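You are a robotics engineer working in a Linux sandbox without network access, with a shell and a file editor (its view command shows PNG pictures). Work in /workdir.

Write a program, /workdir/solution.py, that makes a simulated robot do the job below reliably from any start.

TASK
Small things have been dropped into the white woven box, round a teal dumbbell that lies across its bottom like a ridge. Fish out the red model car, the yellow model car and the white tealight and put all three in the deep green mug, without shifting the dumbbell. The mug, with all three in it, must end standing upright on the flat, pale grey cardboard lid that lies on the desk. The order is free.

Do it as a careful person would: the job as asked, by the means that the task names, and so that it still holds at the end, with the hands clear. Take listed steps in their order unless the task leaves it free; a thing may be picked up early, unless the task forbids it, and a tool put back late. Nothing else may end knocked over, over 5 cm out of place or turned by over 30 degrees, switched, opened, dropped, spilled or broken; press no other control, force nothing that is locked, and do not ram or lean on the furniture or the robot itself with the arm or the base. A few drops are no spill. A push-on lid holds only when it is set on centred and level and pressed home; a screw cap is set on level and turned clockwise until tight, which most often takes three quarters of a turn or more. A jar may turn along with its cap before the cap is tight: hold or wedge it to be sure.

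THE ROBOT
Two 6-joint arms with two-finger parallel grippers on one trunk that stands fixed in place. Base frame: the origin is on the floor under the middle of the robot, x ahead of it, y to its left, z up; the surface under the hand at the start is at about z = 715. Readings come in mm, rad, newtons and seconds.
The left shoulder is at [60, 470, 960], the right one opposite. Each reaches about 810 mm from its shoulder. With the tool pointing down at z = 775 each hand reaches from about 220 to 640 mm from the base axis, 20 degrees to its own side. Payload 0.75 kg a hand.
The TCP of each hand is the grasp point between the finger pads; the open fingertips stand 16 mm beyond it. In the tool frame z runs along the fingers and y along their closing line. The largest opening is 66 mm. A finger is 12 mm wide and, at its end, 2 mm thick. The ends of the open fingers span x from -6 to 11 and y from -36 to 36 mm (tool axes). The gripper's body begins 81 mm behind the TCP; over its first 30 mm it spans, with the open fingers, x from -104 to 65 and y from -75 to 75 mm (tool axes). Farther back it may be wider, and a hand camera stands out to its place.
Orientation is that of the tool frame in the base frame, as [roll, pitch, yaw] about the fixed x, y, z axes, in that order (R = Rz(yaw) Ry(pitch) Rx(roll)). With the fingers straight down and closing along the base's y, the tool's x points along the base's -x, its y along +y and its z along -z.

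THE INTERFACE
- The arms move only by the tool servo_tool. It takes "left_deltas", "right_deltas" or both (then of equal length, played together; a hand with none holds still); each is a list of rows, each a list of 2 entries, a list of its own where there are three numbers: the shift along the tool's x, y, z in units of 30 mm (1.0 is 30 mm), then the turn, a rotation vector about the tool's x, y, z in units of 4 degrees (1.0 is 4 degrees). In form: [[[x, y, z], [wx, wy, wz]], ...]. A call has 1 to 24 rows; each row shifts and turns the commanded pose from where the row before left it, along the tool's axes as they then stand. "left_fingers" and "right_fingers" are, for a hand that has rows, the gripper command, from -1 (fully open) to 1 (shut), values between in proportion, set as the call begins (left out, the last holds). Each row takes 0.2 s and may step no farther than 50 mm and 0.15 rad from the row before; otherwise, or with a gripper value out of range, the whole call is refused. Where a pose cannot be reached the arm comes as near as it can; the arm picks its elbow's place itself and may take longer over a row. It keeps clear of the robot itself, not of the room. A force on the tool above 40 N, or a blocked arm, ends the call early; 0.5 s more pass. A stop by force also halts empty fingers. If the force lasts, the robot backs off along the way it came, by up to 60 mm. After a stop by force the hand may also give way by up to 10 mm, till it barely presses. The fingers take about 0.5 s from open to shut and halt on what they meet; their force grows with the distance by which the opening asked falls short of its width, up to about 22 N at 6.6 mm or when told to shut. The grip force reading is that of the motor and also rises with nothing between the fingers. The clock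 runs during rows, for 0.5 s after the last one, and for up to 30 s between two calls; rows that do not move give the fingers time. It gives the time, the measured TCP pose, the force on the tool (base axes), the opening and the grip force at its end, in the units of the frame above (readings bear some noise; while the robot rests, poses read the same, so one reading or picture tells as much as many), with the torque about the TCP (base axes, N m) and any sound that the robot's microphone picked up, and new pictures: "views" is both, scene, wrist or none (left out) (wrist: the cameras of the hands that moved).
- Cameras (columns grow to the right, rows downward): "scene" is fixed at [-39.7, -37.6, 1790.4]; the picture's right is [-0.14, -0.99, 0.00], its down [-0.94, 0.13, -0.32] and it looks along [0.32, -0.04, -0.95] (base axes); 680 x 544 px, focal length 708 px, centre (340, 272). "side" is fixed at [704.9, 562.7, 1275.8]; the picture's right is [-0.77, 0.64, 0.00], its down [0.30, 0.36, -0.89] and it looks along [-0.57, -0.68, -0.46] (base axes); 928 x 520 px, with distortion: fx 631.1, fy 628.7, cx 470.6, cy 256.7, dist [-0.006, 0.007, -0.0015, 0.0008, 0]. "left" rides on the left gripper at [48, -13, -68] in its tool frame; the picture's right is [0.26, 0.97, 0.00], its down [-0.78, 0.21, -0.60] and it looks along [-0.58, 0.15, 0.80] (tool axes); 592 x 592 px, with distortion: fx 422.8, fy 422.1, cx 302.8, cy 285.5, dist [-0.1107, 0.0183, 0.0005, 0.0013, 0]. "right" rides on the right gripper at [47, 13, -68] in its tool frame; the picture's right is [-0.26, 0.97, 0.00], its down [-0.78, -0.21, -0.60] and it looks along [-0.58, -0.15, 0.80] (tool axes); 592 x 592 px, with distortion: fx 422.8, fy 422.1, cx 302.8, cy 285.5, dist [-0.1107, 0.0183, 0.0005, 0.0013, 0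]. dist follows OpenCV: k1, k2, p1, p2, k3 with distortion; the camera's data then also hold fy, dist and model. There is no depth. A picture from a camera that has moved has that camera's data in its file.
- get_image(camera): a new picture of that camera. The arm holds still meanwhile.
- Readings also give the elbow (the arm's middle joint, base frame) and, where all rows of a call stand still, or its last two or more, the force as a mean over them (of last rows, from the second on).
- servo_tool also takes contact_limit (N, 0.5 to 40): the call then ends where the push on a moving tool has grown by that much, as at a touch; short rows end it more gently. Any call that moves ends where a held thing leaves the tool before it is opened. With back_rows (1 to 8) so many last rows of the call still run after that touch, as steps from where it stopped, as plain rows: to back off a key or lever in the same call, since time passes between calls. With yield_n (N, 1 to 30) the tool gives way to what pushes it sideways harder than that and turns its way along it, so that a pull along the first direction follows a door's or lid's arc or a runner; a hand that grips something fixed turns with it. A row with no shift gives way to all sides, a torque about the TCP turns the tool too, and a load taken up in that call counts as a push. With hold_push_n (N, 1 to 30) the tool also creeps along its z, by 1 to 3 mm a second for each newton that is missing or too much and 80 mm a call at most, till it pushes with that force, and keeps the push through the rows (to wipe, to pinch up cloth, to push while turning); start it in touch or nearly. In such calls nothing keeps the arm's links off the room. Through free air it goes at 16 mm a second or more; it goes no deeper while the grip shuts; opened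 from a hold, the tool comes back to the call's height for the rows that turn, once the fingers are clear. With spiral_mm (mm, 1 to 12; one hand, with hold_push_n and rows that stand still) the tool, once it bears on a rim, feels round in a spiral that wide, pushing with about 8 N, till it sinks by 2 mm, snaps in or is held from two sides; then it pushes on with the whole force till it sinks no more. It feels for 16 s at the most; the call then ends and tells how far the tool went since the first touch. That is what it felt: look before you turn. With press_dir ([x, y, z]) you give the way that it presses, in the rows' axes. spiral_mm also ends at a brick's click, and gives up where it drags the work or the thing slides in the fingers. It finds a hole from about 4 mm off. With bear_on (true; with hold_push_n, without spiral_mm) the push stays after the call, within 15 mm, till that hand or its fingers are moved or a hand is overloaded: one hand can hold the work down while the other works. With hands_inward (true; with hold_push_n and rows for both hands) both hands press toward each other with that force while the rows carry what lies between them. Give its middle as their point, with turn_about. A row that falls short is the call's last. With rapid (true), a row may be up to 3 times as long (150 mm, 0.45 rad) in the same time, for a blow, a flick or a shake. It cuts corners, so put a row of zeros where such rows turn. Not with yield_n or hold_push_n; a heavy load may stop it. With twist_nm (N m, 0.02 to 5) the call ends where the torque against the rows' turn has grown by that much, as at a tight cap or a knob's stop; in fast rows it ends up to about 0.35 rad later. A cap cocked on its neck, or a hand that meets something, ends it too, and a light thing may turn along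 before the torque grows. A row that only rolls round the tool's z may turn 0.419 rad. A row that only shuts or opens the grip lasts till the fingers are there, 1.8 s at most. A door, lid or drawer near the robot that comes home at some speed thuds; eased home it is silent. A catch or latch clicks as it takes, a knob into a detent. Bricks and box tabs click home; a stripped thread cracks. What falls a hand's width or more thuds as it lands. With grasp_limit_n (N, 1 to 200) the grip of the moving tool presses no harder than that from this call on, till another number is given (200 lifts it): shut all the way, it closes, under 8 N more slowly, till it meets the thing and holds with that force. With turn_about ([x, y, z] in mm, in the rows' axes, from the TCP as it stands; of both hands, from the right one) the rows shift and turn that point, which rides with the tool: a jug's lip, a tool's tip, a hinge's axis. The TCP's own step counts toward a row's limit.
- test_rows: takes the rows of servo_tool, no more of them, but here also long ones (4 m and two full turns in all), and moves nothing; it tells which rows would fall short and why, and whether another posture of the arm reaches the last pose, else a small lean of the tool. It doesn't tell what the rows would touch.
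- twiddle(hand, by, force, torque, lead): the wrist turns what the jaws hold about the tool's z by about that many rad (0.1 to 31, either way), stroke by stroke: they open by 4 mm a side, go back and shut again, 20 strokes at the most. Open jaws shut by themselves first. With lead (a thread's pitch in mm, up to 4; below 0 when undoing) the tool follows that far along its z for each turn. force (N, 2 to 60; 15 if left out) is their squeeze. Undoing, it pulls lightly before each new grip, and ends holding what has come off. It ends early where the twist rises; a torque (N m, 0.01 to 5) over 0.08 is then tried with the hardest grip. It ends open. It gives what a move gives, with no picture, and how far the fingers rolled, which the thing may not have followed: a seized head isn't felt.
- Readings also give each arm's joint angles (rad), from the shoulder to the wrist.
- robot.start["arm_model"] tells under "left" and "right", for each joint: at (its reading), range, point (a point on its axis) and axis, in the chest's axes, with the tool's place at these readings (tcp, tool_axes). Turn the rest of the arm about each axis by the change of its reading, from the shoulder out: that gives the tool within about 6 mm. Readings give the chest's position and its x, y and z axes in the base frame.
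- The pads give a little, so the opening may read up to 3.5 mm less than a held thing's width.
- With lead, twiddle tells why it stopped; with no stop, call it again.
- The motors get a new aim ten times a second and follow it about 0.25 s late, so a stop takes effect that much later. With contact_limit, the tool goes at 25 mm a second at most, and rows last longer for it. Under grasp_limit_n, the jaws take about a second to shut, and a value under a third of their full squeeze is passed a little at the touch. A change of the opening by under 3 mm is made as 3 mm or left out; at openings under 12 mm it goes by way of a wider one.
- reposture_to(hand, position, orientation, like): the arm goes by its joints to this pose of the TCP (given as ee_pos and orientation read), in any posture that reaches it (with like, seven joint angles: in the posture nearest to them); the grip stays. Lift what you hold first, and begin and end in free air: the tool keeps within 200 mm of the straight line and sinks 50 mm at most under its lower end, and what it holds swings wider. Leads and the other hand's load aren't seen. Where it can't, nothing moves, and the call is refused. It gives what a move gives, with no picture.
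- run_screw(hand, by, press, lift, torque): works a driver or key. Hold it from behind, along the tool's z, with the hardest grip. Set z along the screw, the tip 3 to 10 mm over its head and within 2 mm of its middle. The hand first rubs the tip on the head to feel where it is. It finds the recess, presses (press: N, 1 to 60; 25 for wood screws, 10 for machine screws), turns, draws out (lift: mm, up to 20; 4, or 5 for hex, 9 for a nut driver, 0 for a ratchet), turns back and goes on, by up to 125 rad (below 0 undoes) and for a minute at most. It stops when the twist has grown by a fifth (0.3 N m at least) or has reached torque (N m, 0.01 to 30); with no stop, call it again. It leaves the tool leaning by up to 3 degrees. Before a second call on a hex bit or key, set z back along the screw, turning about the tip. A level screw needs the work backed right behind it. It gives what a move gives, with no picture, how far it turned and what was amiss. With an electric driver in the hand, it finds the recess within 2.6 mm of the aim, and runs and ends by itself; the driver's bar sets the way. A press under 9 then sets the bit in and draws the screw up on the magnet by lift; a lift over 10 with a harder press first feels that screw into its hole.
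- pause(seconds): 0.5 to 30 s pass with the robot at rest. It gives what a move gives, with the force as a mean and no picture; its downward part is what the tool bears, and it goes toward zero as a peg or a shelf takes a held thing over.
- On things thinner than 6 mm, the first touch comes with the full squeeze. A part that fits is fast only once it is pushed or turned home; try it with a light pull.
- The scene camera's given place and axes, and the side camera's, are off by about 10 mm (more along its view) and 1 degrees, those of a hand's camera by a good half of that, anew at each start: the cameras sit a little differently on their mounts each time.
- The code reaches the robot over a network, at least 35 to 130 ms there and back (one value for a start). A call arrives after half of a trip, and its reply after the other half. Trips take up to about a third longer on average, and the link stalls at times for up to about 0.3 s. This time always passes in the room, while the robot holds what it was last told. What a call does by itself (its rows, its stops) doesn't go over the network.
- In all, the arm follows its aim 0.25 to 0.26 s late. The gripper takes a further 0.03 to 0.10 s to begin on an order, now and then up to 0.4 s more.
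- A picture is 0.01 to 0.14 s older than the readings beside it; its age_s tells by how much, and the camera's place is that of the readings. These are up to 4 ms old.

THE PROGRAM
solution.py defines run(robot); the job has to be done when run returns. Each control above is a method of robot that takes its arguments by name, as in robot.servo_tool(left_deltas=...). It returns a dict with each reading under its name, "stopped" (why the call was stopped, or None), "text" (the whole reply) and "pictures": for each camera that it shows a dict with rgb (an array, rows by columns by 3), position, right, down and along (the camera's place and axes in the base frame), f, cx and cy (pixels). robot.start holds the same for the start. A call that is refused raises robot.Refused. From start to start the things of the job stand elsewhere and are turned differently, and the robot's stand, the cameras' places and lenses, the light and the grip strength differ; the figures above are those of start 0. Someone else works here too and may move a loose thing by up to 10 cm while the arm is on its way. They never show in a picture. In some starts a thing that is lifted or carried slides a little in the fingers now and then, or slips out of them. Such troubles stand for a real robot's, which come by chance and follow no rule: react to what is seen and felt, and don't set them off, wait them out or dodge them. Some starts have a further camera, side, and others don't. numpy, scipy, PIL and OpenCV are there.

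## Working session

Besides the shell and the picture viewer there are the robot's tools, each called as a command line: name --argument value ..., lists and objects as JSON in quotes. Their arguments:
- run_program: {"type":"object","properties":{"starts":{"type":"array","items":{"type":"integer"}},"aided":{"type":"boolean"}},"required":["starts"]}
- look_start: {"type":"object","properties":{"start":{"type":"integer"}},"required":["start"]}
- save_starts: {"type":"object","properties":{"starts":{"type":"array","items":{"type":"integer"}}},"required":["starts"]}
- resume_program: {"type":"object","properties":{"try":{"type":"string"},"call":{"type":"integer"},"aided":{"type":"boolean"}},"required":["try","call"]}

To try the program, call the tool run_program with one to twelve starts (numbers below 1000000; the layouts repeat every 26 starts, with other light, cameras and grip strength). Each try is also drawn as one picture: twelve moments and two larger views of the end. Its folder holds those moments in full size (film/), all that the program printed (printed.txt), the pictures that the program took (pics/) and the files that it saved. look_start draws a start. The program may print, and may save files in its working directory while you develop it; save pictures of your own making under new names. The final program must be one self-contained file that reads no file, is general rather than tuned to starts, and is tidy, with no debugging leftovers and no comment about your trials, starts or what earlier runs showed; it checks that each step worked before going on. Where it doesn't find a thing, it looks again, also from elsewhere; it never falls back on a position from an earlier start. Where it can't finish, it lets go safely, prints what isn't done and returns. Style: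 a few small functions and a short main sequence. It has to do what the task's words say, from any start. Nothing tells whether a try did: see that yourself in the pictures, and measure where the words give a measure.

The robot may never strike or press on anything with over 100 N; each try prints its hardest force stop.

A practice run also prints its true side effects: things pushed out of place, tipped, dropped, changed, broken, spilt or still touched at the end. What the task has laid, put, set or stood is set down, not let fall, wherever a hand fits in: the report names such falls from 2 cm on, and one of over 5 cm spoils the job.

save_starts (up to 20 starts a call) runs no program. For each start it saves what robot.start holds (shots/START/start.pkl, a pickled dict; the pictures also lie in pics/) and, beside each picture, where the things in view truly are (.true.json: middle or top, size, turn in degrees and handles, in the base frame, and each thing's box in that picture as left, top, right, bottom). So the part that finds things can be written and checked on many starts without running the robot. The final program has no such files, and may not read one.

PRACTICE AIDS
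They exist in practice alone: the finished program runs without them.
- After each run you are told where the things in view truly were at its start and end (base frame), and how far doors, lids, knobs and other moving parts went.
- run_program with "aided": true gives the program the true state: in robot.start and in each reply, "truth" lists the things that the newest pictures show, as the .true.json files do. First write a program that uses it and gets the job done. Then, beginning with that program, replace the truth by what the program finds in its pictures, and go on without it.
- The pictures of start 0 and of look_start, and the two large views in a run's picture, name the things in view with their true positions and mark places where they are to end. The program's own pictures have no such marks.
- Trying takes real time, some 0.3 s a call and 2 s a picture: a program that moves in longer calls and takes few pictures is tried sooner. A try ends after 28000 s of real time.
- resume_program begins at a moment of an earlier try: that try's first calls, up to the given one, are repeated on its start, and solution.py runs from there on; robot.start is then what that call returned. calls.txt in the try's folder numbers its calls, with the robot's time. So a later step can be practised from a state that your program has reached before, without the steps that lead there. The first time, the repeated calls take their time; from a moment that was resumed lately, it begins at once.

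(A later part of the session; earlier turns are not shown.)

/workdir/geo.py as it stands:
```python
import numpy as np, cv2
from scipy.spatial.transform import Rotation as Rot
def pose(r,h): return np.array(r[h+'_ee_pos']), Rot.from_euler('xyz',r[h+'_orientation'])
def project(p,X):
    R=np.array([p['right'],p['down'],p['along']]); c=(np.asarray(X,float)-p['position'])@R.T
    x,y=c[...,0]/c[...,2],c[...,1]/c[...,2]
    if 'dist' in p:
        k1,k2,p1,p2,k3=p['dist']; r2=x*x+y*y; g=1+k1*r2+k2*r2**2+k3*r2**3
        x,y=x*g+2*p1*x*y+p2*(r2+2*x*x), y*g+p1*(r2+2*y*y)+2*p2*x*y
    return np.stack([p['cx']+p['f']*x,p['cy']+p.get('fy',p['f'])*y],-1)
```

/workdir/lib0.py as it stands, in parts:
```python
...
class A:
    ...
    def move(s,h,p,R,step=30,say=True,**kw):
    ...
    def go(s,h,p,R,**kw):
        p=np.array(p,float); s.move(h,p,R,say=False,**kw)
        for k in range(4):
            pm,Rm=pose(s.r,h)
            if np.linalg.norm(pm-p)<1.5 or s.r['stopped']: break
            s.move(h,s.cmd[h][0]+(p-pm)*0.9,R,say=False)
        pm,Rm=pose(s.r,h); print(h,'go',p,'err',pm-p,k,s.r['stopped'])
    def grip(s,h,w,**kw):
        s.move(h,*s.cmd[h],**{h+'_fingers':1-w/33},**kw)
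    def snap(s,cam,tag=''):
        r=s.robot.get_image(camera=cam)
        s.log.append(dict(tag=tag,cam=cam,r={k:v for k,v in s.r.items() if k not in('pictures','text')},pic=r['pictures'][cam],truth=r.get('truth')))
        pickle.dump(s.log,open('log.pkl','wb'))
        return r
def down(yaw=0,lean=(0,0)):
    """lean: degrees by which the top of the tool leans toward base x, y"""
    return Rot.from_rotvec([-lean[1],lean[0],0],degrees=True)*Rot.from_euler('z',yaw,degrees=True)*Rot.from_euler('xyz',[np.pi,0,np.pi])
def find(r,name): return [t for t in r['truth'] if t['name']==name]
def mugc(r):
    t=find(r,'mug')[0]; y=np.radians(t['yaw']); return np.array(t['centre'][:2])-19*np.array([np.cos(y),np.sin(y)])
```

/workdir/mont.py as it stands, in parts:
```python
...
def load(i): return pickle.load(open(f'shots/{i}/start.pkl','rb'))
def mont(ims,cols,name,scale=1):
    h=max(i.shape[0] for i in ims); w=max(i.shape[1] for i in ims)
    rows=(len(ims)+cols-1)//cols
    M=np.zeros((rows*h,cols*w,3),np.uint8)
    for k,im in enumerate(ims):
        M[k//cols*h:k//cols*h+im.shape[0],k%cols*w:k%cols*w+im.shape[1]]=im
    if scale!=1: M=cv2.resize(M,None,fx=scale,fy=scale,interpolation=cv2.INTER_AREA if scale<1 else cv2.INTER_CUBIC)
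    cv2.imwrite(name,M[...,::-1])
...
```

View /workdir/tmp/m.png

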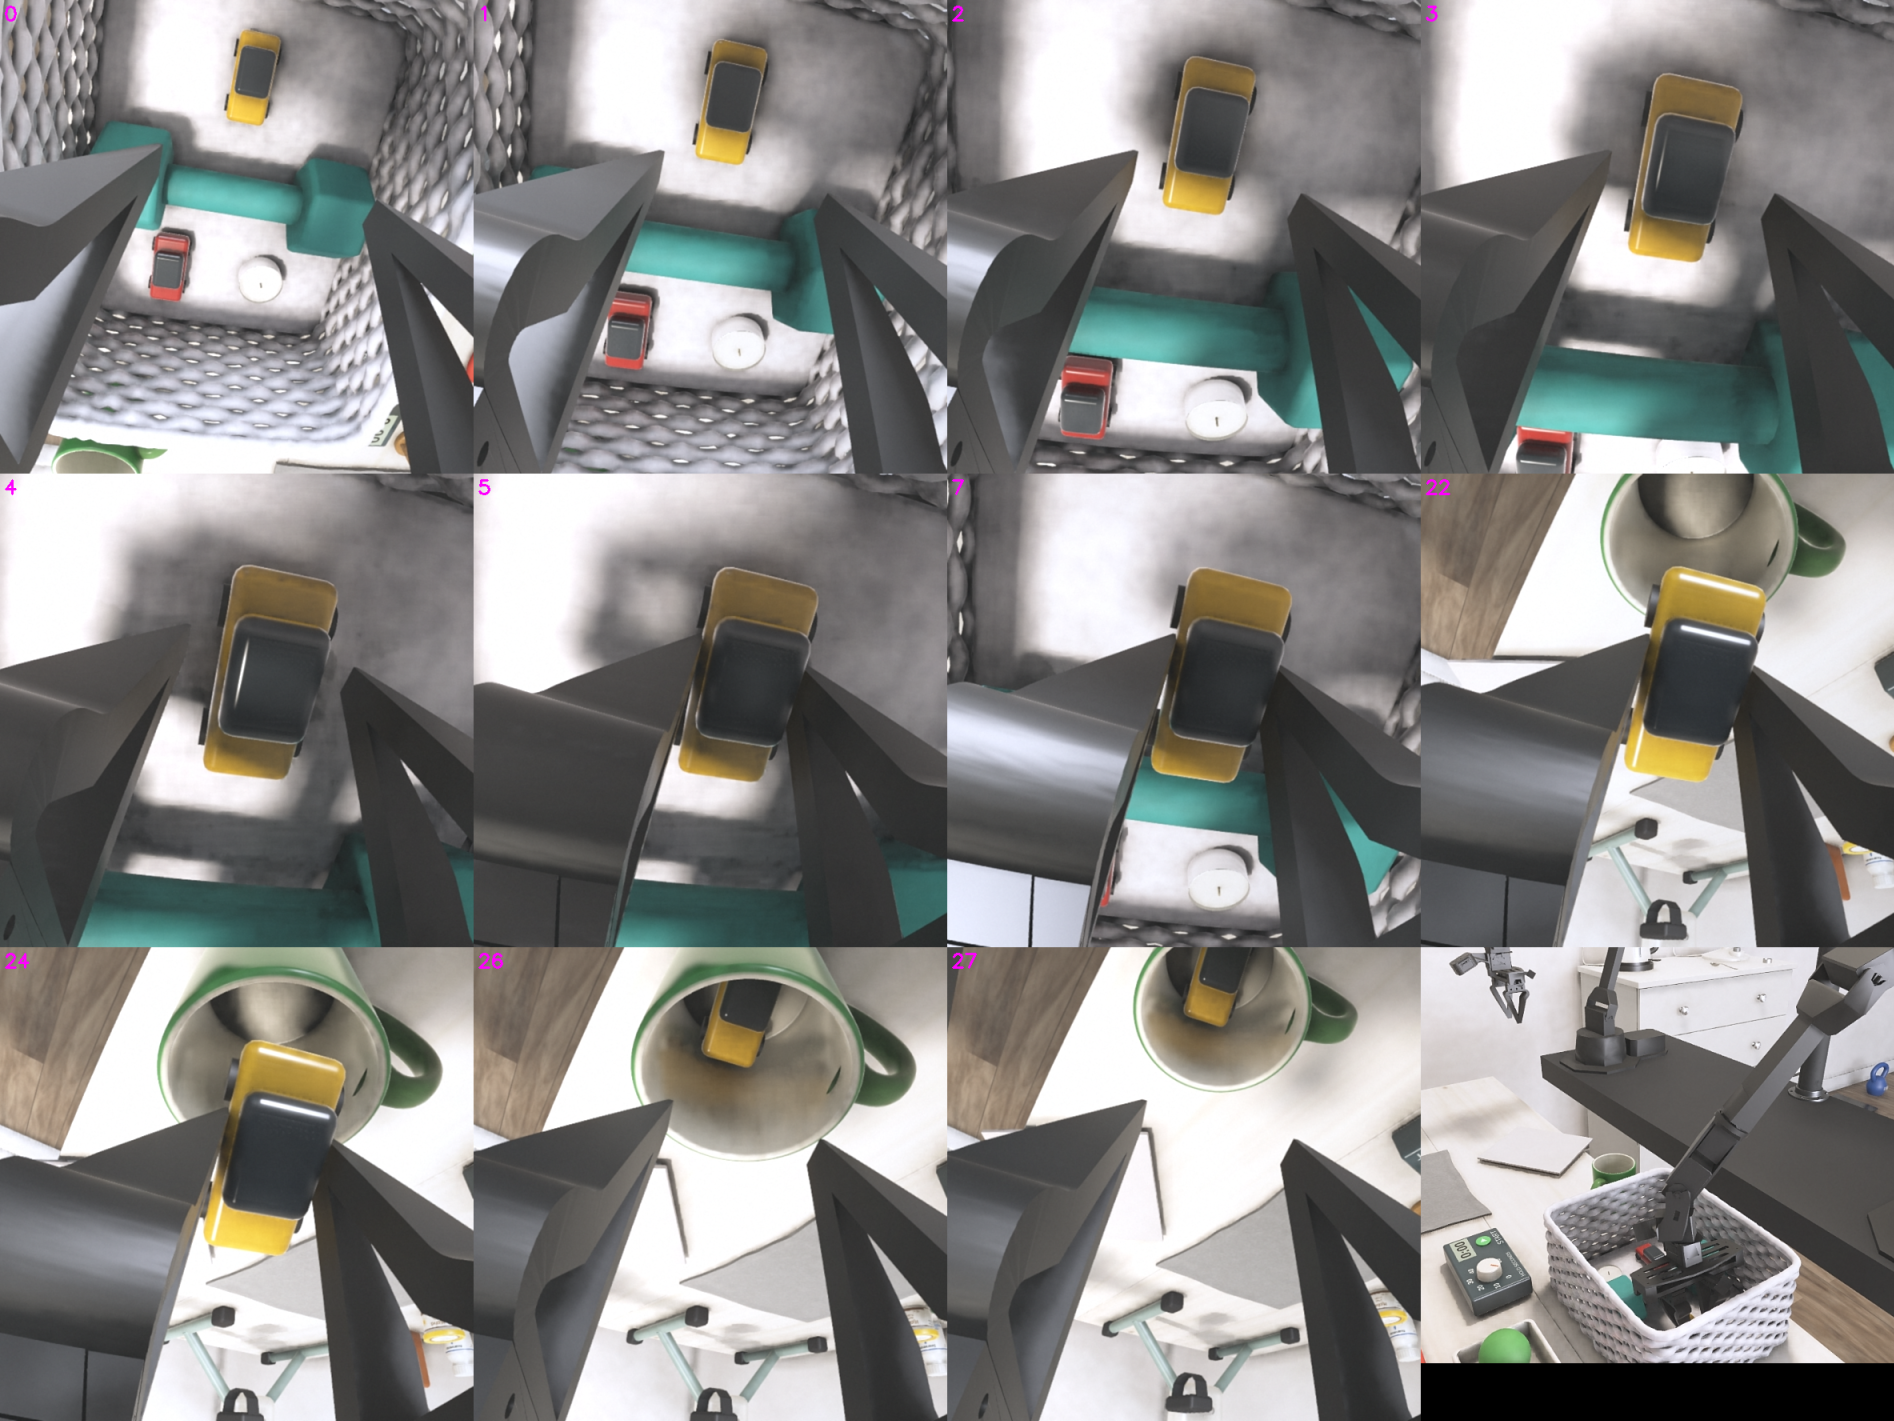

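```bash
cd /workdir
cat lib0.py > solution.py; cat >> solution.py <<'E'
def run(robot):
    a=A(robot); h='left'; out=[]
    robot0=robot.start
    car=np.array(max(find(a.r,'model car'),key=lambda t:t['centre'][1])['centre']); mug=mugc(a.r); myaw=find(a.r,'mug')[0]['yaw']
    lid=np.array(find(a.r,'box lid')[0]['centre'])
    a.move('right',[300,-450,1000],down(0))
    R=down(-90,(0,-15)); z=R.apply([0,0,1])
    tgt=car+[0,0,6]
    a.go(h,tgt-z*170,R); a.snap(h)
    a.grip(h,56)
    for d in (60,0):
        a.go(h,tgt-z*d,R,step=15); a.snap(h)
    a.grip(h,0); a.grip(h,0); a.snap(h)
    a.go(h,tgt-z*170,R); a.snap(h,'held')
    for p,yaw,lean in [((380,250,900),-90,(0,0)),((380,250,960),-90,(0,0)),((380,250,900),-90,(0,0)),((380,250,900),0,(0,0)),((380,250,900),90,(0,0)),((380,150,900),90,(0,15)),((380,150,900),90,(15,0)),((380,150,900),0,(-15,0)),((480,150,900),0,(0,0)),((280,150,900),0,(0,0)),((280,0,900),0,(0,0)),((300,-100,900),-65,(-8,18)),((300,-50,900),-65,(-8,18))]:
        a.move(h,p,down(yaw,lean),say=False); out.append((h,{k:v for k,v in a.r.items() if k not in('pictures','text')}))
    a.go(h,tgt-z*170,R); a.go(h,tgt,R); a.grip(h,50); a.go(h,tgt-z*170,R); a.move(h,[300,400,1000],down(0))
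    h='right'
    # pinch the rim at right angles to the handle
    yaw=(myaw+90)%180-90
    R=down(yaw); y=R.apply([0,1,0]); 
    if y[1]>0: y=-y
    g=np.r_[mug,0]+y*37
    a.go(h,g+[0,0,900],R); a.snap(h); a.grip(h,36)
    a.go(h,g+[0,0,850],R); a.snap(h)
    a.go(h,g+[0,0,800],R,step=15); a.snap(h)
    a.grip(h,0); a.grip(h,0); a.snap(h)
    for p,dy in [(g+[0,0,840],0),(g+[0,0,900],0),((350,-250,900),0),((350,-250,900),45),((350,-250,900),-45),((450,-350,900),0),((280,-350,900),0),((350,-150,900),0)]:
        a.move(h,p,down(yaw+dy),step=20); out.append((h,{k:v for k,v in a.r.items() if k not in('pictures','text')}))
    g=np.r_[lid[:2],0]+y*37
    a.go(h,g+[0,0,850],R); a.snap(h)
    a.move(h,g+[0,0,790],R,step=5,contact_limit=6); print(find(a.r,'mug'))
    a.grip(h,30);a.grip(h,30); a.go(h,g+[0,0,900],R); a.snap(h)
    pickle.dump(out,open('out.pkl','wb'))
E
```

```text
(no output)
```

run_program --starts '[0,7,20]' --aided true

```text
start 0: the program ran to its end; ended at 106 s after 83 calls; force stops 1, the hardest at 46 N; side effects: mug was let fall 3 cm into its place; picture: runs/005_start0/film.png
truly, at the start (base frame, mm): model car middle [330.0, 230.0, 738.0], turned -90.0 degrees; mug middle [268.0, -151.0, 762.0], turned -110.0 degrees; model car middle [290.0, 70.0, 738.0], turned -90.0 degrees; tealight middle [370.0, 70.0, 731.0], turned -90.0 degrees; box lid middle [302.0, -384.0, 721.0], turned -11.0 degrees; dumbbell middle [330.0, 150.0, 756.0], turned 0.0 degrees; woven box middle [330.0, 150.0, 782.0], turned -90.0 degrees; model car rear wheels middle [290.0, 89.0, 729.0], turned to -0.0 degrees (shut 0.0, open 360.0); model car front wheels middle [290.0, 51.0, 729.0], turned to -0.0 degrees (shut 0.0, open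 360.0); model car front wheels middle [330.0, 211.0, 729.0], turned to -0.0 degrees (shut 0.0, open 360.0); model car rear wheels middle [330.0, 249.0, 729.0], turned to -0.0 degrees (shut 0.0, open 360.0); timer dial middle [525.0, -15.0, 759.0], turned to 0.0 degrees (shut 0.0, open 270.0); massage ball middle [560.0, 140.0, 752.0], turned -90.0 degrees; start key middle [507.0, -95.0, 751.0], slid to -0.0 (shut 0.0, open 2.0); massage ball middle [560.0, 220.0, 752.0], turned -90.0 degrees; hourglass middle [635.0, -155.0, 777.0], turned -90.0 degrees
truly, at the end (base frame, mm): model car middle [302.0, 257.0, 738.0], turned -90.0 degrees; mug middle [298.0, -395.0, 775.0], turned -108.0 degrees; model car middle [290.0, 70.0, 738.0], turned -90.0 degrees; tealight middle [370.0, 70.0, 731.0], turned -90.0 degrees; box lid middle [302.0, -384.0, 721.0], turned -11.0 degrees; dumbbell middle [330.0, 150.0, 756.0], turned 0.0 degrees; model car rear wheels middle [302.0, 276.0, 729.0], turned to -242.0 degrees (shut 0.0, open 360.0); model car front wheels middle [302.0, 238.0, 729.0], turned to -72.6 degrees (shut 0.0, open 360.0); face cloth middle [611.0, -371.0, 718.0], its own corners [[456.0, -213.0, 718.0], [453.0, -515.0, 718.0], [757.0, -523.0, 718.0], [759.0, -221.0, 718.0]], 100% lying open; woven box middle [330.0, 150.0, 782.0], turned -90.0 degrees; left pedal middle [620.0, -638.0, 896.0], turned to -0.0 degrees (shut 0.0, open 360.0); start key middle [507.0, -95.0, 751.0], slid to -0.0 (shut 0.0, open 2.0); dumbbell middle [580.0, 450.0, 741.0], turned -6.0 degrees; dumbbell middle [590.0, 350.0, 741.0], turned 5.0 degrees; massage ball middle [560.0, 220.0, 752.0], turned -90.0 degrees; hourglass middle [635.0, -155.0, 777.0], turned -90.0 degrees
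truly, parts that move: model car rear wheels turns from 0 (shut) to 360 (open) degrees: -0 at the start, -0 to -0 on the way, -0 at the end; model car front wheels turns from 0 (shut) to 360 (open) degrees: -0 at the start, -0 to -0 on the way, -0 at the end; model car front wheels turns from 0 (shut) to 360 (open) degrees: -0 at the start, -0 to -0 on the way, -0 at the end; model car rear wheels turns from 0 (shut) to 360 (open) degrees: -0 at the start, -0 to -0 on the way, -0 at the end; timer dial turns from 0 (shut) to 270 (open) degrees: 0 at the start, 0 to 0 on the way, 0 at the end; start key slides from 0 (shut) to 2 (open) mm: -0 at the start, -0 to -0 on the way, -0 at the end; model car rear wheels turns from 0 (shut) to 360 (open) degrees: 2.3 at the start, 2.3 to 2.3 on the way, 2.3 at the end; model car front wheels turns from 0 (shut) to 360 (open) degrees: 4.8 at the start, 4.8 to 4.8 on the way, 4.8 at the end
s now the measured one
left cmd [332.1 223.8 751.1] err [ 1.3 -1.1  1.1] [-0.  -0.3 -0.5] F [-1.5, 2.8, 0.0] w 49.6 0.1 None 51.9
left go [330.  186.  908.2] err [ 1.1 -1.9  1.6] 3 None
left cmd [ 300.  400. 1000.] err [ 3.  -2.1 -3. ] [-0.2  0.4 -0.6] F [13.4, -3.9, 2.8] w 50.1 0.0 None 60.3
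right go [ 309.3 -145.8  900. ] err [-0.4  0.6 -2.5] 3 None
right cmd [ 304.6 -149.   905.9] err [ 2.8  2.8 -8.2] [-1.   0.8  0.1] F [2.2, 2.1, -4.4] w 36.0 0.0 None 67.3
right go [ 309.3 -145.8  850. ] err [-0.8 -0.5 -2.9] 3 None
right go [ 309.3 -145.8  800. ] err [-1.4 -0.4 -2.7] 3 None
right cmd [ 305.1 -150.   800.2] err [ 2.7  3.1 -2.8] [-0.6  0.1  0.2] F [2.6, 0.2, 0.2] w 5.0 22.2 None 77.6
right cmd [ 305.1 -150.   800.2] err [ 2.7  3.1 -2.8] [-0.6  0.1  0.2] F [1.9, 0.3, -0.2] w 5.0 21.9 None 78.4
right cmd [ 309.3 -145.8  840. ] err [ -3.1  -2.6 -20.1] [-2.4  1.7  0.2] F [-0.1, -0.9, -13.4] w 5.0 21.7 None 79.8
right cmd [ 309.3 -145.8  900. ] err [ -2.6  -0.7 -21.8] [-2.5  1.5  0.3] F [-0.9, -0.3, -12.5] w 5.0 21.9 None 81.0
right cmd [ 350. -250.  900.] err [ -1.7   4.2 -14.5] [-1.5  1.6 -0. ] F [14.1, 10.4, -6.2] w 5.0 22.3 None 82.8
right cmd [ 350. -250.  900.] err [ -0.6   2.  -13.9] [-1.5  1.8  0. ] F [5.1, 3.7, -11.2] w 5.0 22.1 None 84.9
right cmd [ 350. -250.  900.] err [ -0.5   1.9 -12.3] [-1.3  1.7  0.3] F [6.2, 5.7, -8.3] w 4.6 21.4 None 88.2
right cmd [ 450. -350.  900.] err [-1.9  4.2 -6.2] [-0.3  0.8 -0.1] F [-14.5, -4.0, -4.0] w 4.6 22.4 None 90.4
right cmd [ 280. -350.  900.] err [ 3.3  2.5 -3.6] [-0.8  1.2  0.2] F [12.3, 5.6, -3.8] w 4.6 22.5 None 92.8
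right cmd [ 350. -150.  900.] err [ 1.2  1.  -4.4] [-0.8  0.2 -0. ] F [-11.1, -12.4, -3.8] w 4.6 22.4 None 95.7
right go [ 336.8 -396.7  850. ] err [-0.2 -0.8  0.4] 3 None
right cmd [ 336.8 -396.7  790. ] err [ 4.2  1.1 57.4] [-0.2  0.9  0.1] F [0.5, -0.3, -7.0] w 4.6 22.1 stopped in row 4 (right hand): the force on the tool changed by as much as was asked; the commanded pose now lies on the row's line, as far along as the tool got 102.0
[{'name': 'mug', 'centre': [300.0, -399.0, 810.0], 'size': [116.0, 78.0, 95.0], 'yaw': -107.0, 'tilt': 2, 'foot_top_z': [760.0, 859.0], 'handles': [[284.0, -450.0, 816.0]]}]
right cmd [ 341.  -395.6  847.4] err [-0.5 -0.1  0.1] [-0.1  0.1 -0. ] F [-2.0, -2.1, -5.6] w 29.7 0.1 None 103.0
right cmd [ 341.  -395.6  847.4] err [-0.4  0.   0.2] [-0.1  0.1 -0. ] F [-1.1, -2.1, -4.8] w 29.7 0.0 None 103.8
right go [ 336.8 -396.7  900. ] err [-0.6 -0.   0.4] 1 None

start 7: the program ran to its end; ended at 99 s after 79 calls; force stops 0; side effects: mug was let fall 4 cm into its place; picture: runs/005_start7/film.png
truly, at the start (base frame, mm): model car middle [380.0, 180.0, 738.0], turned -90.0 degrees; mug middle [396.0, -146.0, 762.0], turned 39.0 degrees; model car middle [340.0, 20.0, 738.0], turned -90.0 degrees; tealight middle [420.0, 20.0, 731.0], turned -90.0 degrees; box lid middle [358.0, -377.0, 721.0], turned -145.0 degrees; dumbbell middle [380.0, 100.0, 756.0], turned 0.0 degrees; woven box middle [380.0, 100.0, 782.0], turned -90.0 degrees; model car rear wheels middle [340.0, 39.0, 729.0], turned to -0.0 degrees (shut 0.0, open 360.0); model car front wheels middle [340.0, 1.0, 729.0], turned to -0.0 degrees (shut 0.0, open 360.0); model car front wheels middle [380.0, 161.0, 729.0], turned to -0.0 degrees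 (shut 0.0, open 360.0); model car rear wheels middle [380.0, 199.0, 729.0], turned to -0.0 degrees (shut 0.0, open 360.0); timer dial middle [575.0, -65.0, 759.0], turned to 0.0 degrees (shut 0.0, open 270.0); start key middle [557.0, -145.0, 751.0], slid to -0.0 (shut 0.0, open 2.0)
truly, at the end (base frame, mm): model car middle [326.0, 208.0, 738.0], turned -95.0 degrees; mug middle [373.0, -368.0, 775.0], turned 48.0 degrees; model car middle [340.0, 20.0, 738.0], turned -90.0 degrees; tealight middle [420.0, 20.0, 731.0], turned -90.0 degrees; box lid middle [358.0, -377.0, 721.0], turned -145.0 degrees; dumbbell middle [380.0, 100.0, 756.0], turned 0.0 degrees; model car rear wheels middle [328.0, 227.0, 729.0], turned to -241.8 degrees (shut 0.0, open 360.0); face cloth middle [661.0, -421.0, 718.0], its own corners [[506.0, -263.0, 718.0], [503.0, -565.0, 718.0], [807.0, -573.0, 718.0], [809.0, -271.0, 718.0]], 100% lying open; model car front wheels middle [324.0, 189.0, 729.0], turned to -225.9 degrees (shut 0.0, open 360.0); start key middle [557.0, -145.0, 751.0], slid to -0.0 (shut 0.0, open 2.0); hourglass middle [685.0, -205.0, 777.0], turned -90.0 degrees; woven box middle [380.0, 100.0, 782.0], turned -90.0 degrees; stretch timer middle [570.0, -100.0, 733.0], turned -90.0 degrees; dumbbell middle [630.0, 400.0, 741.0], turned -6.0 degrees; timer dial middle [575.0, -65.0, 759.0], turned to 0.0 degrees (shut 0.0, open 270.0); dumbbell middle [640.0, 300.0, 741.0], turned 5.0 degrees
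truly, parts that move: model car rear wheels turns from 0 (shut) to 360 (open) degrees: -0 at the start, -0 to -0 on the way, -0 at the end; model car front wheels turns from 0 (shut) to 360 (open) degrees: -0 at the start, -0 to -0 on the way, -0 at the end; model car front wheels turns from 0 (shut) to 360 (open) degrees: -0 at the start, -0 to -0 on the way, -0 at the end; model car rear wheels turns from 0 (shut) to 360 (open) degrees: -0 at the start, -0 to -0 on the way, -0 at the end; timer dial turns from 0 (shut) to 270 (open) degrees: 0 at the start, 0 to 0 on the way, 0 at the end; start key slides from 0 (shut) to 2 (open) mm: -0 at the start, -0 to -0 on the way, -0 at the end; model car front wheels turns from 0 (shut) to 360 (open) degrees: -225.9 at the start, -225.9 to -225.9 on the way, -225.9 at the end; model car rear wheels turns from 0 (shut) to 360 (open) degrees: -241.8 at the start, -241.8 to -241.8 on the way, -241.8 at the end
e
left go [380. 180. 744.] err [ 0.  -0.4  0.2] 1 None
left cmd [378.2 186.1 736.4] err [ 2.1 -5.2  5.6] [-0.9 -0.4 -0.2] F [4.6, -5.4, 3.4] w 50.2 0.0 None 56.2
left go [380.  136.  908.2] err [ 0.7 -0.2 -1.1] 1 None
left cmd [ 300.  400. 1000.] err [ 2.5 -1.5 -3. ] [-0.6  0.6 -0.4] F [13.9, -5.3, 2.6] w 50.2 0.0 None 62.2
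right go [ 404.5 -186.7  900. ] err [ 0.1  0.7 -0.2] 1 None
right cmd [ 406.  -184.5  897.6] err [-1.3 -1.3  2.1] [-0.   0.1 -0.1] F [-14.8, -11.3, -2.5] w 36.0 0.0 None 66.8
right go [ 404.5 -186.7  850. ] err [ 0.2  1.3 -0.2] 1 None
right go [ 404.5 -186.7  800. ] err [0.1 1.3 0.1] 1 None
right cmd [ 402.6 -189.5  793.8] err [2.  4.1 5. ] [ 0.7 -0.6 -0.2] F [7.2, 6.7, 8.6] w 5.0 22.1 None 71.7
right cmd [ 402.6 -189.5  793.8] err [2. 4. 5.] [ 0.8 -0.5 -0.2] F [6.0, 7.1, 8.1] w 5.0 22.3 None 72.5
right cmd [ 404.5 -186.7  840. ] err [ -6.1  -4.6 -20.1] [-1.4  2.1 -0.1] F [-2.3, -1.3, -13.0] w 4.8 22.3 None 73.7
right cmd [ 404.5 -186.7  900. ] err [ -4.   -3.3 -20.8] [-1.4  2.1 -0. ] F [-1.4, -1.8, -13.3] w 4.8 21.9 None 74.9
right cmd [ 350. -250.  900.] err [-0.9  1.1 -9.5] [-0.8  1.4  0.1] F [13.2, 11.2, -4.3] w 4.8 21.9 None 76.5
right cmd [ 350. -250.  900.] err [-1.2  0.1 -9.2] [-0.7  1.4  0. ] F [8.7, 7.5, -6.1] w 4.8 21.8 None 78.6
right cmd [ 350. -250.  900.] err [-0.7 -0.9 -9. ] [-0.6  1.4  0.5] F [8.3, 7.1, -7.2] w 4.8 22.3 None 82.0
right cmd [ 450. -350.  900.] err [-3.   0.5 -1.2] [ 0.4  0.5 -0.3] F [-17.3, -4.6, -4.7] w 4.8 21.8 None 84.1
right cmd [ 280. -350.  900.] err [ 1.5  0.2 -3.5] [-0.2  1.  -0. ] F [13.3, 5.8, -2.4] w 4.8 22.3 None 86.5
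right cmd [ 350. -150.  900.] err [-1.4 -3.9 -0.6] [-0.3  0.2  0.2] F [-11.4, -14.0, -5.0] w 4.8 21.9 None 89.3
right go [ 381.3 -405.8  850. ] err [ 0.2 -0.3  0.7] 3 None
right cmd [ 381.3 -405.8  790. ] err [ 4.3  1.4 59.9] [0.4 0.6 0.2] F [-1.0, 1.2, -3.4] w 4.8 21.9 stopped in row 4 (right hand): the force on the tool changed by as much as was asked; the commanded pose now lies on the row's line, as far along as the tool got 95.4
[{'name': 'mug', 'centre': [372.0, -367.0, 814.0], 'size': [116.0, 78.0, 95.0], 'yaw': 48.0, 'tilt': 2, 'foot_top_z': [765.0, 863.0], 'handles': [[408.0, -327.0, 821.0]]}]
right cmd [ 385.6 -404.4  849.9] err [ 0.8  0.1 -0.3] [ 0.3 -0.2  0.1] F [8.2, 2.8, 0.6] w 29.8 0.0 None 96.4
right cmd [ 385.6 -404.4  849.9] err [ 0.6  0.  -0.4] [ 0.3 -0.2 -0.1] F [7.1, 3.1, -0.7] w 29.8 0.0 None 97.2
right go [ 381.3 -405.8  900. ] err [-0.4 -0.5 -0.8] 1 None

start 20: the program ran to its end; ended at 100 s after 78 calls; force stops 0; side effects: mug was let fall 3 cm into its place; picture: runs/005_start20/film.png
truly, at the start (base frame, mm): model car middle [430.0, 230.0, 738.0], turned -90.0 degrees; mug middle [468.0, -75.0, 762.0], turned -13.0 degrees; model car middle [390.0, 70.0, 738.0], turned -90.0 degrees; tealight middle [470.0, 70.0, 731.0], turned -90.0 degrees; box lid middle [423.0, -358.0, 721.0], turned 91.0 degrees; dumbbell middle [430.0, 150.0, 756.0], turned 0.0 degrees; woven box middle [430.0, 150.0, 782.0], turned -90.0 degrees; model car rear wheels middle [390.0, 89.0, 729.0], turned to -0.0 degrees (shut 0.0, open 360.0); model car front wheels middle [390.0, 51.0, 729.0], turned to -0.0 degrees (shut 0.0, open 360.0); model car front wheels middle [430.0, 211.0, 729.0], turned to -0.0 degrees (shut 0.0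, open 360.0); model car rear wheels middle [430.0, 249.0, 729.0], turned to -0.0 degrees (shut 0.0, open 360.0); timer dial middle [624.0, -16.0, 759.0], turned to 0.0 degrees (shut 0.0, open 270.0); massage ball middle [660.0, 140.0, 752.0], turned -90.0 degrees; start key middle [607.0, -95.0, 751.0], slid to -0.0 (shut 0.0, open 2.0); stretch timer middle [620.0, -50.0, 733.0], turned -90.0 degrees; massage ball middle [660.0, 220.0, 752.0], turned -90.0 degrees
truly, at the end (base frame, mm): model car middle [521.0, 257.0, 738.0], turned -85.0 degrees; mug middle [436.0, -369.0, 775.0], turned -17.0 degrees; model car middle [390.0, 70.0, 738.0], turned -90.0 degrees; tealight middle [470.0, 70.0, 731.0], turned -90.0 degrees; box lid middle [423.0, -358.0, 721.0], turned 91.0 degrees; dumbbell middle [430.0, 150.0, 756.0], turned 0.0 degrees; face cloth middle [711.0, -371.0, 718.0], its own corners [[556.0, -213.0, 718.0], [553.0, -515.0, 718.0], [857.0, -523.0, 718.0], [859.0, -221.0, 718.0]], 100% lying open; woven box middle [430.0, 150.0, 782.0], turned -90.0 degrees; model car rear wheels middle [519.0, 276.0, 729.0], turned to -184.2 degrees (shut 0.0, open 360.0); start key middle [607.0, -95.0, 751.0], slid to -0.0 (shut 0.0, open 2.0); model car front wheels middle [523.0, 238.0, 729.0], turned to -174.2 degrees (shut 0.0, open 360.0); left pedal middle [720.0, -638.0, 896.0], turned to -0.0 degrees (shut 0.0, open 360.0); hourglass middle [735.0, -155.0, 777.0], turned -90.0 degrees; model car rear wheels middle [390.0, 89.0, 729.0], turned to -0.0 degrees (shut 0.0, open 360.0); stretch timer middle [620.0, -50.0, 733.0], turned -90.0 degrees; model car front wheels middle [390.0, 51.0, 729.0], turned to -0.0 degrees (shut 0.0, open 360.0)
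truly, parts that move: model car rear wheels turns from 0 (shut) to 360 (open) degrees: -0 at the start, -0 to -0 on the way, -0 at the end; model car front wheels turns from 0 (shut) to 360 (open) degrees: -0 at the start, -0 to -0 on the way, -0 at the end; model car front wheels turns from 0 (shut) to 360 (open) degrees: -0 at the start, -0 to -0 on the way, -0 at the end; model car rear wheels turns from 0 (shut) to 360 (open) degrees: -0 at the start, -0 to -0 on the way, -0 at the end; timer dial turns from 0 (shut) to 270 (open) degrees: 0 at the start, 0 to 0 on the way, 0 at the end; start key slides from 0 (shut) to 2 (open) mm: -0 at the start, -0 to -0 on the way, -0 at the end; model car front wheels turns from 0 (shut) to 360 (open) degrees: -10.8 at the start, -10.8 to -10.8 on the way, -10.8 at the end; model car rear wheels turns from 0 (shut) to 360 (open) degrees: -10.8 at the start, -10.8 to -10.8 on the way, -10.8 at the end
230. 744.] err [ 0.4 -0.7 -0.1] 1 None
left cmd [430.3 234.8 737. ] err [ 0.1 -5.3  6.7] [-1.  -0.4  0.1] F [4.6, -4.4, -0.1] w 49.9 0.0 None 51.8
left go [430.  186.  908.2] err [-0.6 -0.   0.5] 2 None
left cmd [ 300.  400. 1000.] err [ 1.3 -1.1 -2.3] [-0.7  0.3 -0.7] F [10.5, -3.7, -0.2] w 49.9 0.1 None 58.5
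right go [ 441.2 -106.8  900. ] err [-0.7  0.3 -3.4] 3 None
right cmd [ 441.4 -108.2  900.7] err [-1.8  0.5 -3.6] [-0.2  0.4  0.2] F [-10.0, -10.4, -3.3] w 35.9 0.1 None 65.9
right go [ 441.2 -106.8  850. ] err [-0.4  0.3 -0.2] 1 None
right go [ 441.2 -106.8  800. ] err [-0.2  0.7  0.4] 1 None
right cmd [ 439.6 -109.5  793.4] err [1.1 3.6 6.4] [ 0.5 -0.2  0.2] F [-1.7, -2.1, 6.9] w 3.9 27.4 None 70.9
right cmd [ 439.6 -109.5  793.4] err [1.2 3.6 6.4] [ 0.5 -0.2  0.2] F [-2.0, -2.6, 6.3] w 3.9 27.5 None 71.7
right cmd [ 441.2 -106.8  840. ] err [ -6.4  -4.7 -28.1] [-2.   2.4  0.2] F [-0.9, -0.6, -11.7] w 3.6 28.0 None 73.0
right cmd [ 441.2 -106.8  900. ] err [ -3.8  -2.4 -27.2] [-1.9  2.4  0.3] F [-0.7, 0.9, -11.3] w 3.6 28.3 None 74.2
right cmd [ 350. -250.  900.] err [-1.4  1.7 -9.2] [-1.   1.6  0.2] F [12.6, 11.3, -5.0] w 3.6 27.8 None 76.5
right cmd [ 350. -250.  900.] err [-2.2  0.6 -8.8] [-0.8  1.3 -0.5] F [7.5, 5.7, -7.0] w 3.6 28.1 None 78.5
right cmd [ 350. -250.  900.] err [-2.2 -0.4 -9. ] [-0.8  1.2  0.5] F [7.0, 7.4, -6.9] w 3.6 27.3 None 81.9
right cmd [ 450. -350.  900.] err [-4.3  1.2 -2.1] [ 0.4  0.3 -0.2] F [-15.1, -4.6, -4.9] w 3.6 28.3 None 84.1
right cmd [ 280. -350.  900.] err [-0.2  0.  -4.1] [-0.1  1.1 -0.1] F [13.3, 4.3, -4.0] w 3.6 27.6 None 86.4
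right cmd [ 350. -150.  900.] err [-1.6 -3.4 -0.3] [ 0.1  0.1 -0.1] F [-10.3, -12.0, -5.1] w 3.6 27.8 None 89.2
right go [ 414.7 -394.1  850. ] err [-3.2 -1.7 -1.6] 3 None
right cmd [ 414.7 -394.1  790. ] err [-0.3 -1.2 54.1] [ 0.4  0.7 -0. ] F [-3.0, 0.0, -6.0] w 3.6 27.9 stopped in row 4 (right hand): the force on the tool changed by as much as was asked; the commanded pose now lies on the row's line, as far along as the tool got 96.2
[{'name': 'mug', 'centre': [439.0, -367.0, 805.0], 'size': [116.0, 78.0, 95.0], 'yaw': -16.0, 'tilt': 3, 'foot_top_z': [755.0, 856.0], 'handles': [[491.0, -381.0, 812.0]]}]
right cmd [ 414.4 -395.3  844.1] err [-0.1  0.4  0.2] [ 0.1 -0.  -0. ] F [-0.2, -0.2, -4.8] w 29.6 0.1 None 97.2
right cmd [ 414.4 -395.3  844.1] err [0.  0.4 0.3] [ 0.1 -0.  -0. ] F [-0.7, 0.3, -3.8] w 29.6 0.1 None 98.0
right go [ 414.7 -394.1  900. ] err [ 0.1  1.3 -0.2] 1 None
```

```bash
cd /workdir; python3 - <<'E'
import pickle
from geo import *; from mont import *
np.set_printoptions(precision=1,suppress=True)
for s in (0,7,20):
  out=pickle.load(open(f'runs/005_start{s}/out.pkl','rb')); print('start',s)
  for k,(h,r) in enumerate(out):
    p,R=pose(r,h)
    if h=='left':
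        c=max([t for t in r['truth'] if t['name']=='model car'],key=lambda t:(t['centre'][2],t['centre'][1]))
        w=sorted([t for t in r['truth'] if 'wheels' in t['name']],key=lambda t:np.linalg.norm(np.subtract(t['centre'],c['centre'])))[:2]
        print(k,R.inv().apply(c['centre']-p),np.degrees(R.inv().apply(w[0]['axis']))[[0,2]],c['tilt'],r['left_gripper_width'],c['centre'] if c['centre'][2]<800 else '')
    else:
        c=[t for t in r['truth'] if t['name']=='mug'][0]; print(k,R.inv().apply(c['centre']-p),c['tilt'],end=';')
  print()
E
grep -n -i stopped runs/005_start0/printed.txt | cut -c1-400
```

```text
start 0
0 [  9.4 -46.8 154.9] [-0.7 -1.3] 0 0.0 [327.0, 259.0, 738.0]
1 [  6.1 -41.4 210.7] [-0.9 -1.8] 0 0.0 [327.0, 259.0, 738.0]
2 [ 13.3 -52.8 171.3] [-1.   0.4] 0 0.0 [327.0, 259.0, 738.0]
3 [ 53.8  11.  165.1] [-57.3   0.2] 0 0.0 [327.0, 259.0, 738.0]
4 [-10.2  53.3 164.7] [0.6 0.1] 0 0.0 [327.0, 259.0, 738.0]
5 [-145.    50.1  131.1] [1.1 0.1] 0 0.0 [327.0, 259.0, 738.0]
6 [-108.6    8.8  170.3] [  0.8 -14.8] 0 0.0 [327.0, 259.0, 738.0]
7 [ 86.1 106.4 136.6] [-55.6  13.6] 0 0.0 [327.0, 259.0, 738.0]
8 [149.2 110.8 163.4] [-57.3   0.1] 0 0.0 [327.0, 259.0, 738.0]
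9 [-49.  104.8 155.7] [-57.3  -0.8] 0 0.0 [327.0, 259.0, 738.0]
10 [-46.6 254.3 164.7] [-57.3   0. ] 0 0.0 [327.0, 259.0, 738.0]
11 [346.8 177.7  52.8] [-23.9   8.3] 0 0.0 [327.0, 259.0, 738.0]
12 [300.  155.7  56.2] [-23.9   7.5] 0 0.0 [327.0, 259.0, 738.0]
13 [21.3 35.1 34.5] 3;14 [22.3 35.4 33.7] 3;15 [19.7 35.7 35.8] 2;16 [18.  37.4 36.8] 4;17 [20.4 35.  36.2] 3;18 [17.8 36.7 37.4] 2;19 [17.8 37.7 37.4] 2;20 [21.1 36.  34.9] 1;
start 7
0 [-40.3 -51.4 156.2] [-5.2 -1.2] 0 0.0 [326.0, 208.0, 738.0]
1 [-44.1 -46.6 210.6] [-5.2 -1.6] 0 0.0 [326.0, 208.0, 738.0]
2 [-37.1 -57.1 171.5] [-5.3  0.5] 0 0.0 [326.0, 208.0, 738.0]
3 [ 55.2 -38.  167.2] [-57.3   0.3] 0 0.0 [326.0, 208.0, 738.0]
4 [ 38.5  54.8 165.9] [5.  0.2] 0 0.0 [326.0, 208.0, 738.0]
5 [-94.5  52.1 145.9] [5.1 1.3] 0 0.0 [326.0, 208.0, 738.0]
6 [-60.3  10.1 173.6] [  5.  -14.6] 0 0.0 [326.0, 208.0, 738.0]
7 [ 89.5  55.1 135.5] [-55.6  13.7] 0 0.0 [326.0, 208.0, 738.0]
8 [152.7  61.4 164.8] [-57.3   0.2] 0 0.0 [326.0, 208.0, 738.0]
9 [-47.3  56.5 155.3] [-57.3  -0.9] 0 0.0 [326.0, 208.0, 738.0]
10 [-44.1 206.2 165.7] [-57.3   0.1] 0 0.0 [326.0, 208.0, 738.0]
11 [305.2 155.2  66.7] [-27.4   9.5] 0 0.0 [326.0, 208.0, 738.0]
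12 [257.1 134.1  68.6] [-27.6   8.8] 0 0.0 [326.0, 208.0, 738.0]
13 [-12.8  35.   37.5] 3;14 [-13.3  34.2  37.8] 4;15 [-13.1  33.7  38.3] 3;16 [-10.5  37.2  37.5] 1;17 [-16.4  34.1  38.2] 5;18 [-13.4  37.   37.2] 2;19 [-12.8  34.6  37.6] 2;20 [-13.4  33.   38.3] 4;
start 20
0 [  9.1 142.7 154.2] [ 5.8 -0.7] 0 0.0 [521.0, 257.0, 738.0]
1 [  6.2 147.5 207.7] [ 5.6 -0.9] 0 0.0 [521.0, 257.0, 738.0]
2 [ 11.3 139.7 169.7] [5.6 0.5] 0 0.0 [521.0, 257.0, 738.0]
3 [-139.6   12.4  167.6] [-57.3   0.4] 0 0.0 [521.0, 257.0, 738.0]
4 [ -11.2 -139.7  167.1] [-6.   0.3] 0 0.0 [521.0, 257.0, 738.0]
5 [-145.5 -142.5  132.4] [-5.5 -1.4] 0 0.0 [521.0, 257.0, 738.0]
6 [-109.2 -177.4  124. ] [ -5.9 -14.5] 0 0.0 [521.0, 257.0, 738.0]
7 [-100.   103.9  185.3] [-55.6  14. ] 0 0.0 [521.0, 257.0, 738.0]
8 [-43.6 108.7 165.3] [-57.3   0.1] 0 0.0 [521.0, 257.0, 738.0]
9 [-242.8  104.   153.5] [-57.3  -0.6] 0 0.0 [521.0, 257.0, 738.0]
10 [-239.7  255.4  164.3] [-57.3   0.1] 0 0.0 [521.0, 257.0, 738.0]
11 [268.3 350.4  81.2] [-18.2   6.6] 0 0.0 [521.0, 257.0, 738.0]
12 [219.5 330.8  83.5] [-18.1   6. ] 0 0.0 [521.0, 257.0, 738.0]
13 [-21.1  28.3  39. ] 6;14 [-20.5  28.7  39. ] 6;15 [-20.5  29.2  38.7] 5;16 [-16.6  30.8  37.8] 2;17 [-23.6  31.3  39.2] 6;18 [-18.5  32.6  39. ] 2;19 [-19.2  32.2  39.4] 4;20 [-21.7  29.   39.7] 4;
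8:left go [330.  186.  908.2] err [ -2.8  14.9 -50.9] 0 stopped in row 5 (left hand): the held thing left the tool; the commanded pose is now the measured one
10:left go [330. 230. 744.] err [ 2.1 -6.2  7.1] 3 stopped in row 1 (left hand): the force on the tool passed its limit at 46 N (the readings are from after the stop); the commanded pose is now the measured one
29:right cmd [ 336.8 -396.7  790. ] err [ 4.2  1.1 57.4] [-0.2  0.9  0.1] F [0.5, -0.3, -7.0] w 4.6 22.1 stopped in row 4 (right hand): the force on the tool changed by as much as was asked; the commanded pose now lies on the row's line, as far along as the tool got 102.0
```

```bash
cd /workdir; for s in 0 7 20; do head -9 runs/005_start$s/printed.txt | cut -c1-200; done; python3 - <<'E'
import pickle
from geo import *; from mont import *
ims=[]
for s in (0,7,20):
  log=pickle.load(open(f'runs/005_start{s}/log.pkl','rb'))
  print([[t['centre'] for t in l['truth'] if t['name']=='model car'][0] for l in log[:5]])
  ims+=[lab(log[k]['pic']['rgb'],k) for k in (0,1,2,3,6,7)]
mont(ims,6,'tmp/m.png',0.55)
E
```

```text
right cmd [ 300. -450. 1000.] err [ 3.9  4.9 -0.1] [0.2 0.4 0.1] F [13.0, 2.7, 4.8] w 66.0 0.1 None 2.2
left go [330.  186.  908.2] err [-0.2 -0.   1.4] 1 None
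left cmd [328.9 188.2 901.9] err [ 1.  -2.3  6.9] [-0.7 -0.6  0.1] F [4.3, -3.4, 5.9] w 55.9 0.0 None 7.6
left go [330.  214.5 802. ] err [ 0.8 -0.5  0.2] 1 None
left go [330. 230. 744.] err [ 1.1 -0.6  0.4] 1 None
left cmd [326.2 236.  738.1] err [ 4.7 -5.6  5.5] [-0.7 -0.6 -0.4] F [-2.3, 1.2, 5.2] w 31.0 22.1 None 14.4
left cmd [326.2 236.  738.1] err [ 4.7 -5.5  5.4] [-0.7 -0.6 -0.4] F [-2.2, 0.2, 5.9] w 31.0 22.2 None 15.2
left go [330.  186.  908.2] err [ -2.8  14.9 -50.9] 0 stopped in row 5 (left hand): the held thing left the tool; the commanded pose is now the measured one
left go [330.  186.  908.2] err [-0.5 -0.2 -1.1] 1 None
right cmd [ 300. -450. 1000.] err [ 1.3  2.2 -1.8] [ 0.5  0.9 -0.1] F [14.0, 2.8, 4.2] w 65.9 0.1 None 2.6
left go [380.  136.  908.2] err [-0.7  1.  -2.1] 3 None
left cmd [380.3 138.3 902.7] err [-0.9 -1.1  3.3] [-0.7 -0.1 -0. ] F [-11.0, 11.4, -0.9] w 56.0 0.0 None 10.1
left go [380.  164.5 802. ] err [ 0.9 -1.1  0.1] 1 None
left go [380. 180. 744.] err [ 0.8 -0.8  0.1] 1 None
left cmd [377.8 185.9 736.4] err [ 2.4 -5.2  6.6] [-1.  -0.3  0.1] F [3.2, -4.9, 2.7] w 0.0 16.3 None 16.4
left cmd [377.8 185.9 736.4] err [ 2.3 -5.   6.4] [-1.  -0.3  0.1] F [2.9, -4.3, 3.7] w 0.0 16.5 None 17.1
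left go [380.  136.  908.2] err [0.  0.2 0.6] 3 None
left go [380.  136.  908.2] err [0.7 0.3 2.7] 3 None
right cmd [ 300. -450. 1000.] err [ 1.   1.4 -1.7] [0.4 0.6 0.1] F [12.1, 1.1, 4.8] w 66.0 0.0 None 2.6
left go [430.  186.  908.2] err [-0.7 -0.4  0.5] 1 None
left cmd [430.4 189.2 901.8] err [ 0.1 -2.6  6.4] [-0.7 -0.4 -0.1] F [1.8, -2.7, 5.2] w 55.9 0.1 None 7.6
left go [430.  214.5 802. ] err [ 0.3 -0.1  0.7] 1 None
left go [430. 230. 744.] err [ 0.3 -0.1  0.9] 1 None
left cmd [428.9 234.2 737.2] err [ 1.5 -3.2  7.2] [-0.8 -0.3 -0.2] F [-1.8, 0.2, 4.4] w 0.0 21.9 None 13.8
left cmd [428.9 234.2 737.2] err [ 1.4 -3.1  7. ] [-0.8 -0.3 -0.2] F [-2.3, 0.8, 3.7] w 0.0 21.4 None 14.6
left go [430.  186.  908.2] err [ 0.4 -0.1  0.1] 2 None
left go [430.  186.  908.2] err [0.4 0.6 0.6] 3 None
[[330.0, 230.0, 738.0], [330.0, 230.0, 738.0], [330.0, 230.0, 738.0], [333.0, 229.0, 738.0], [327.0, 259.0, 738.0]]
[[380.0, 180.0, 738.0], [326.0, 208.0, 738.0], [326.0, 208.0, 738.0], [326.0, 208.0, 738.0], [326.0, 208.0, 738.0]]
[[430.0, 230.0, 738.0], [435.0, 235.0, 738.0], [521.0, 257.0, 738.0], [521.0, 257.0, 738.0], [521.0, 257.0, 738.0]]
```

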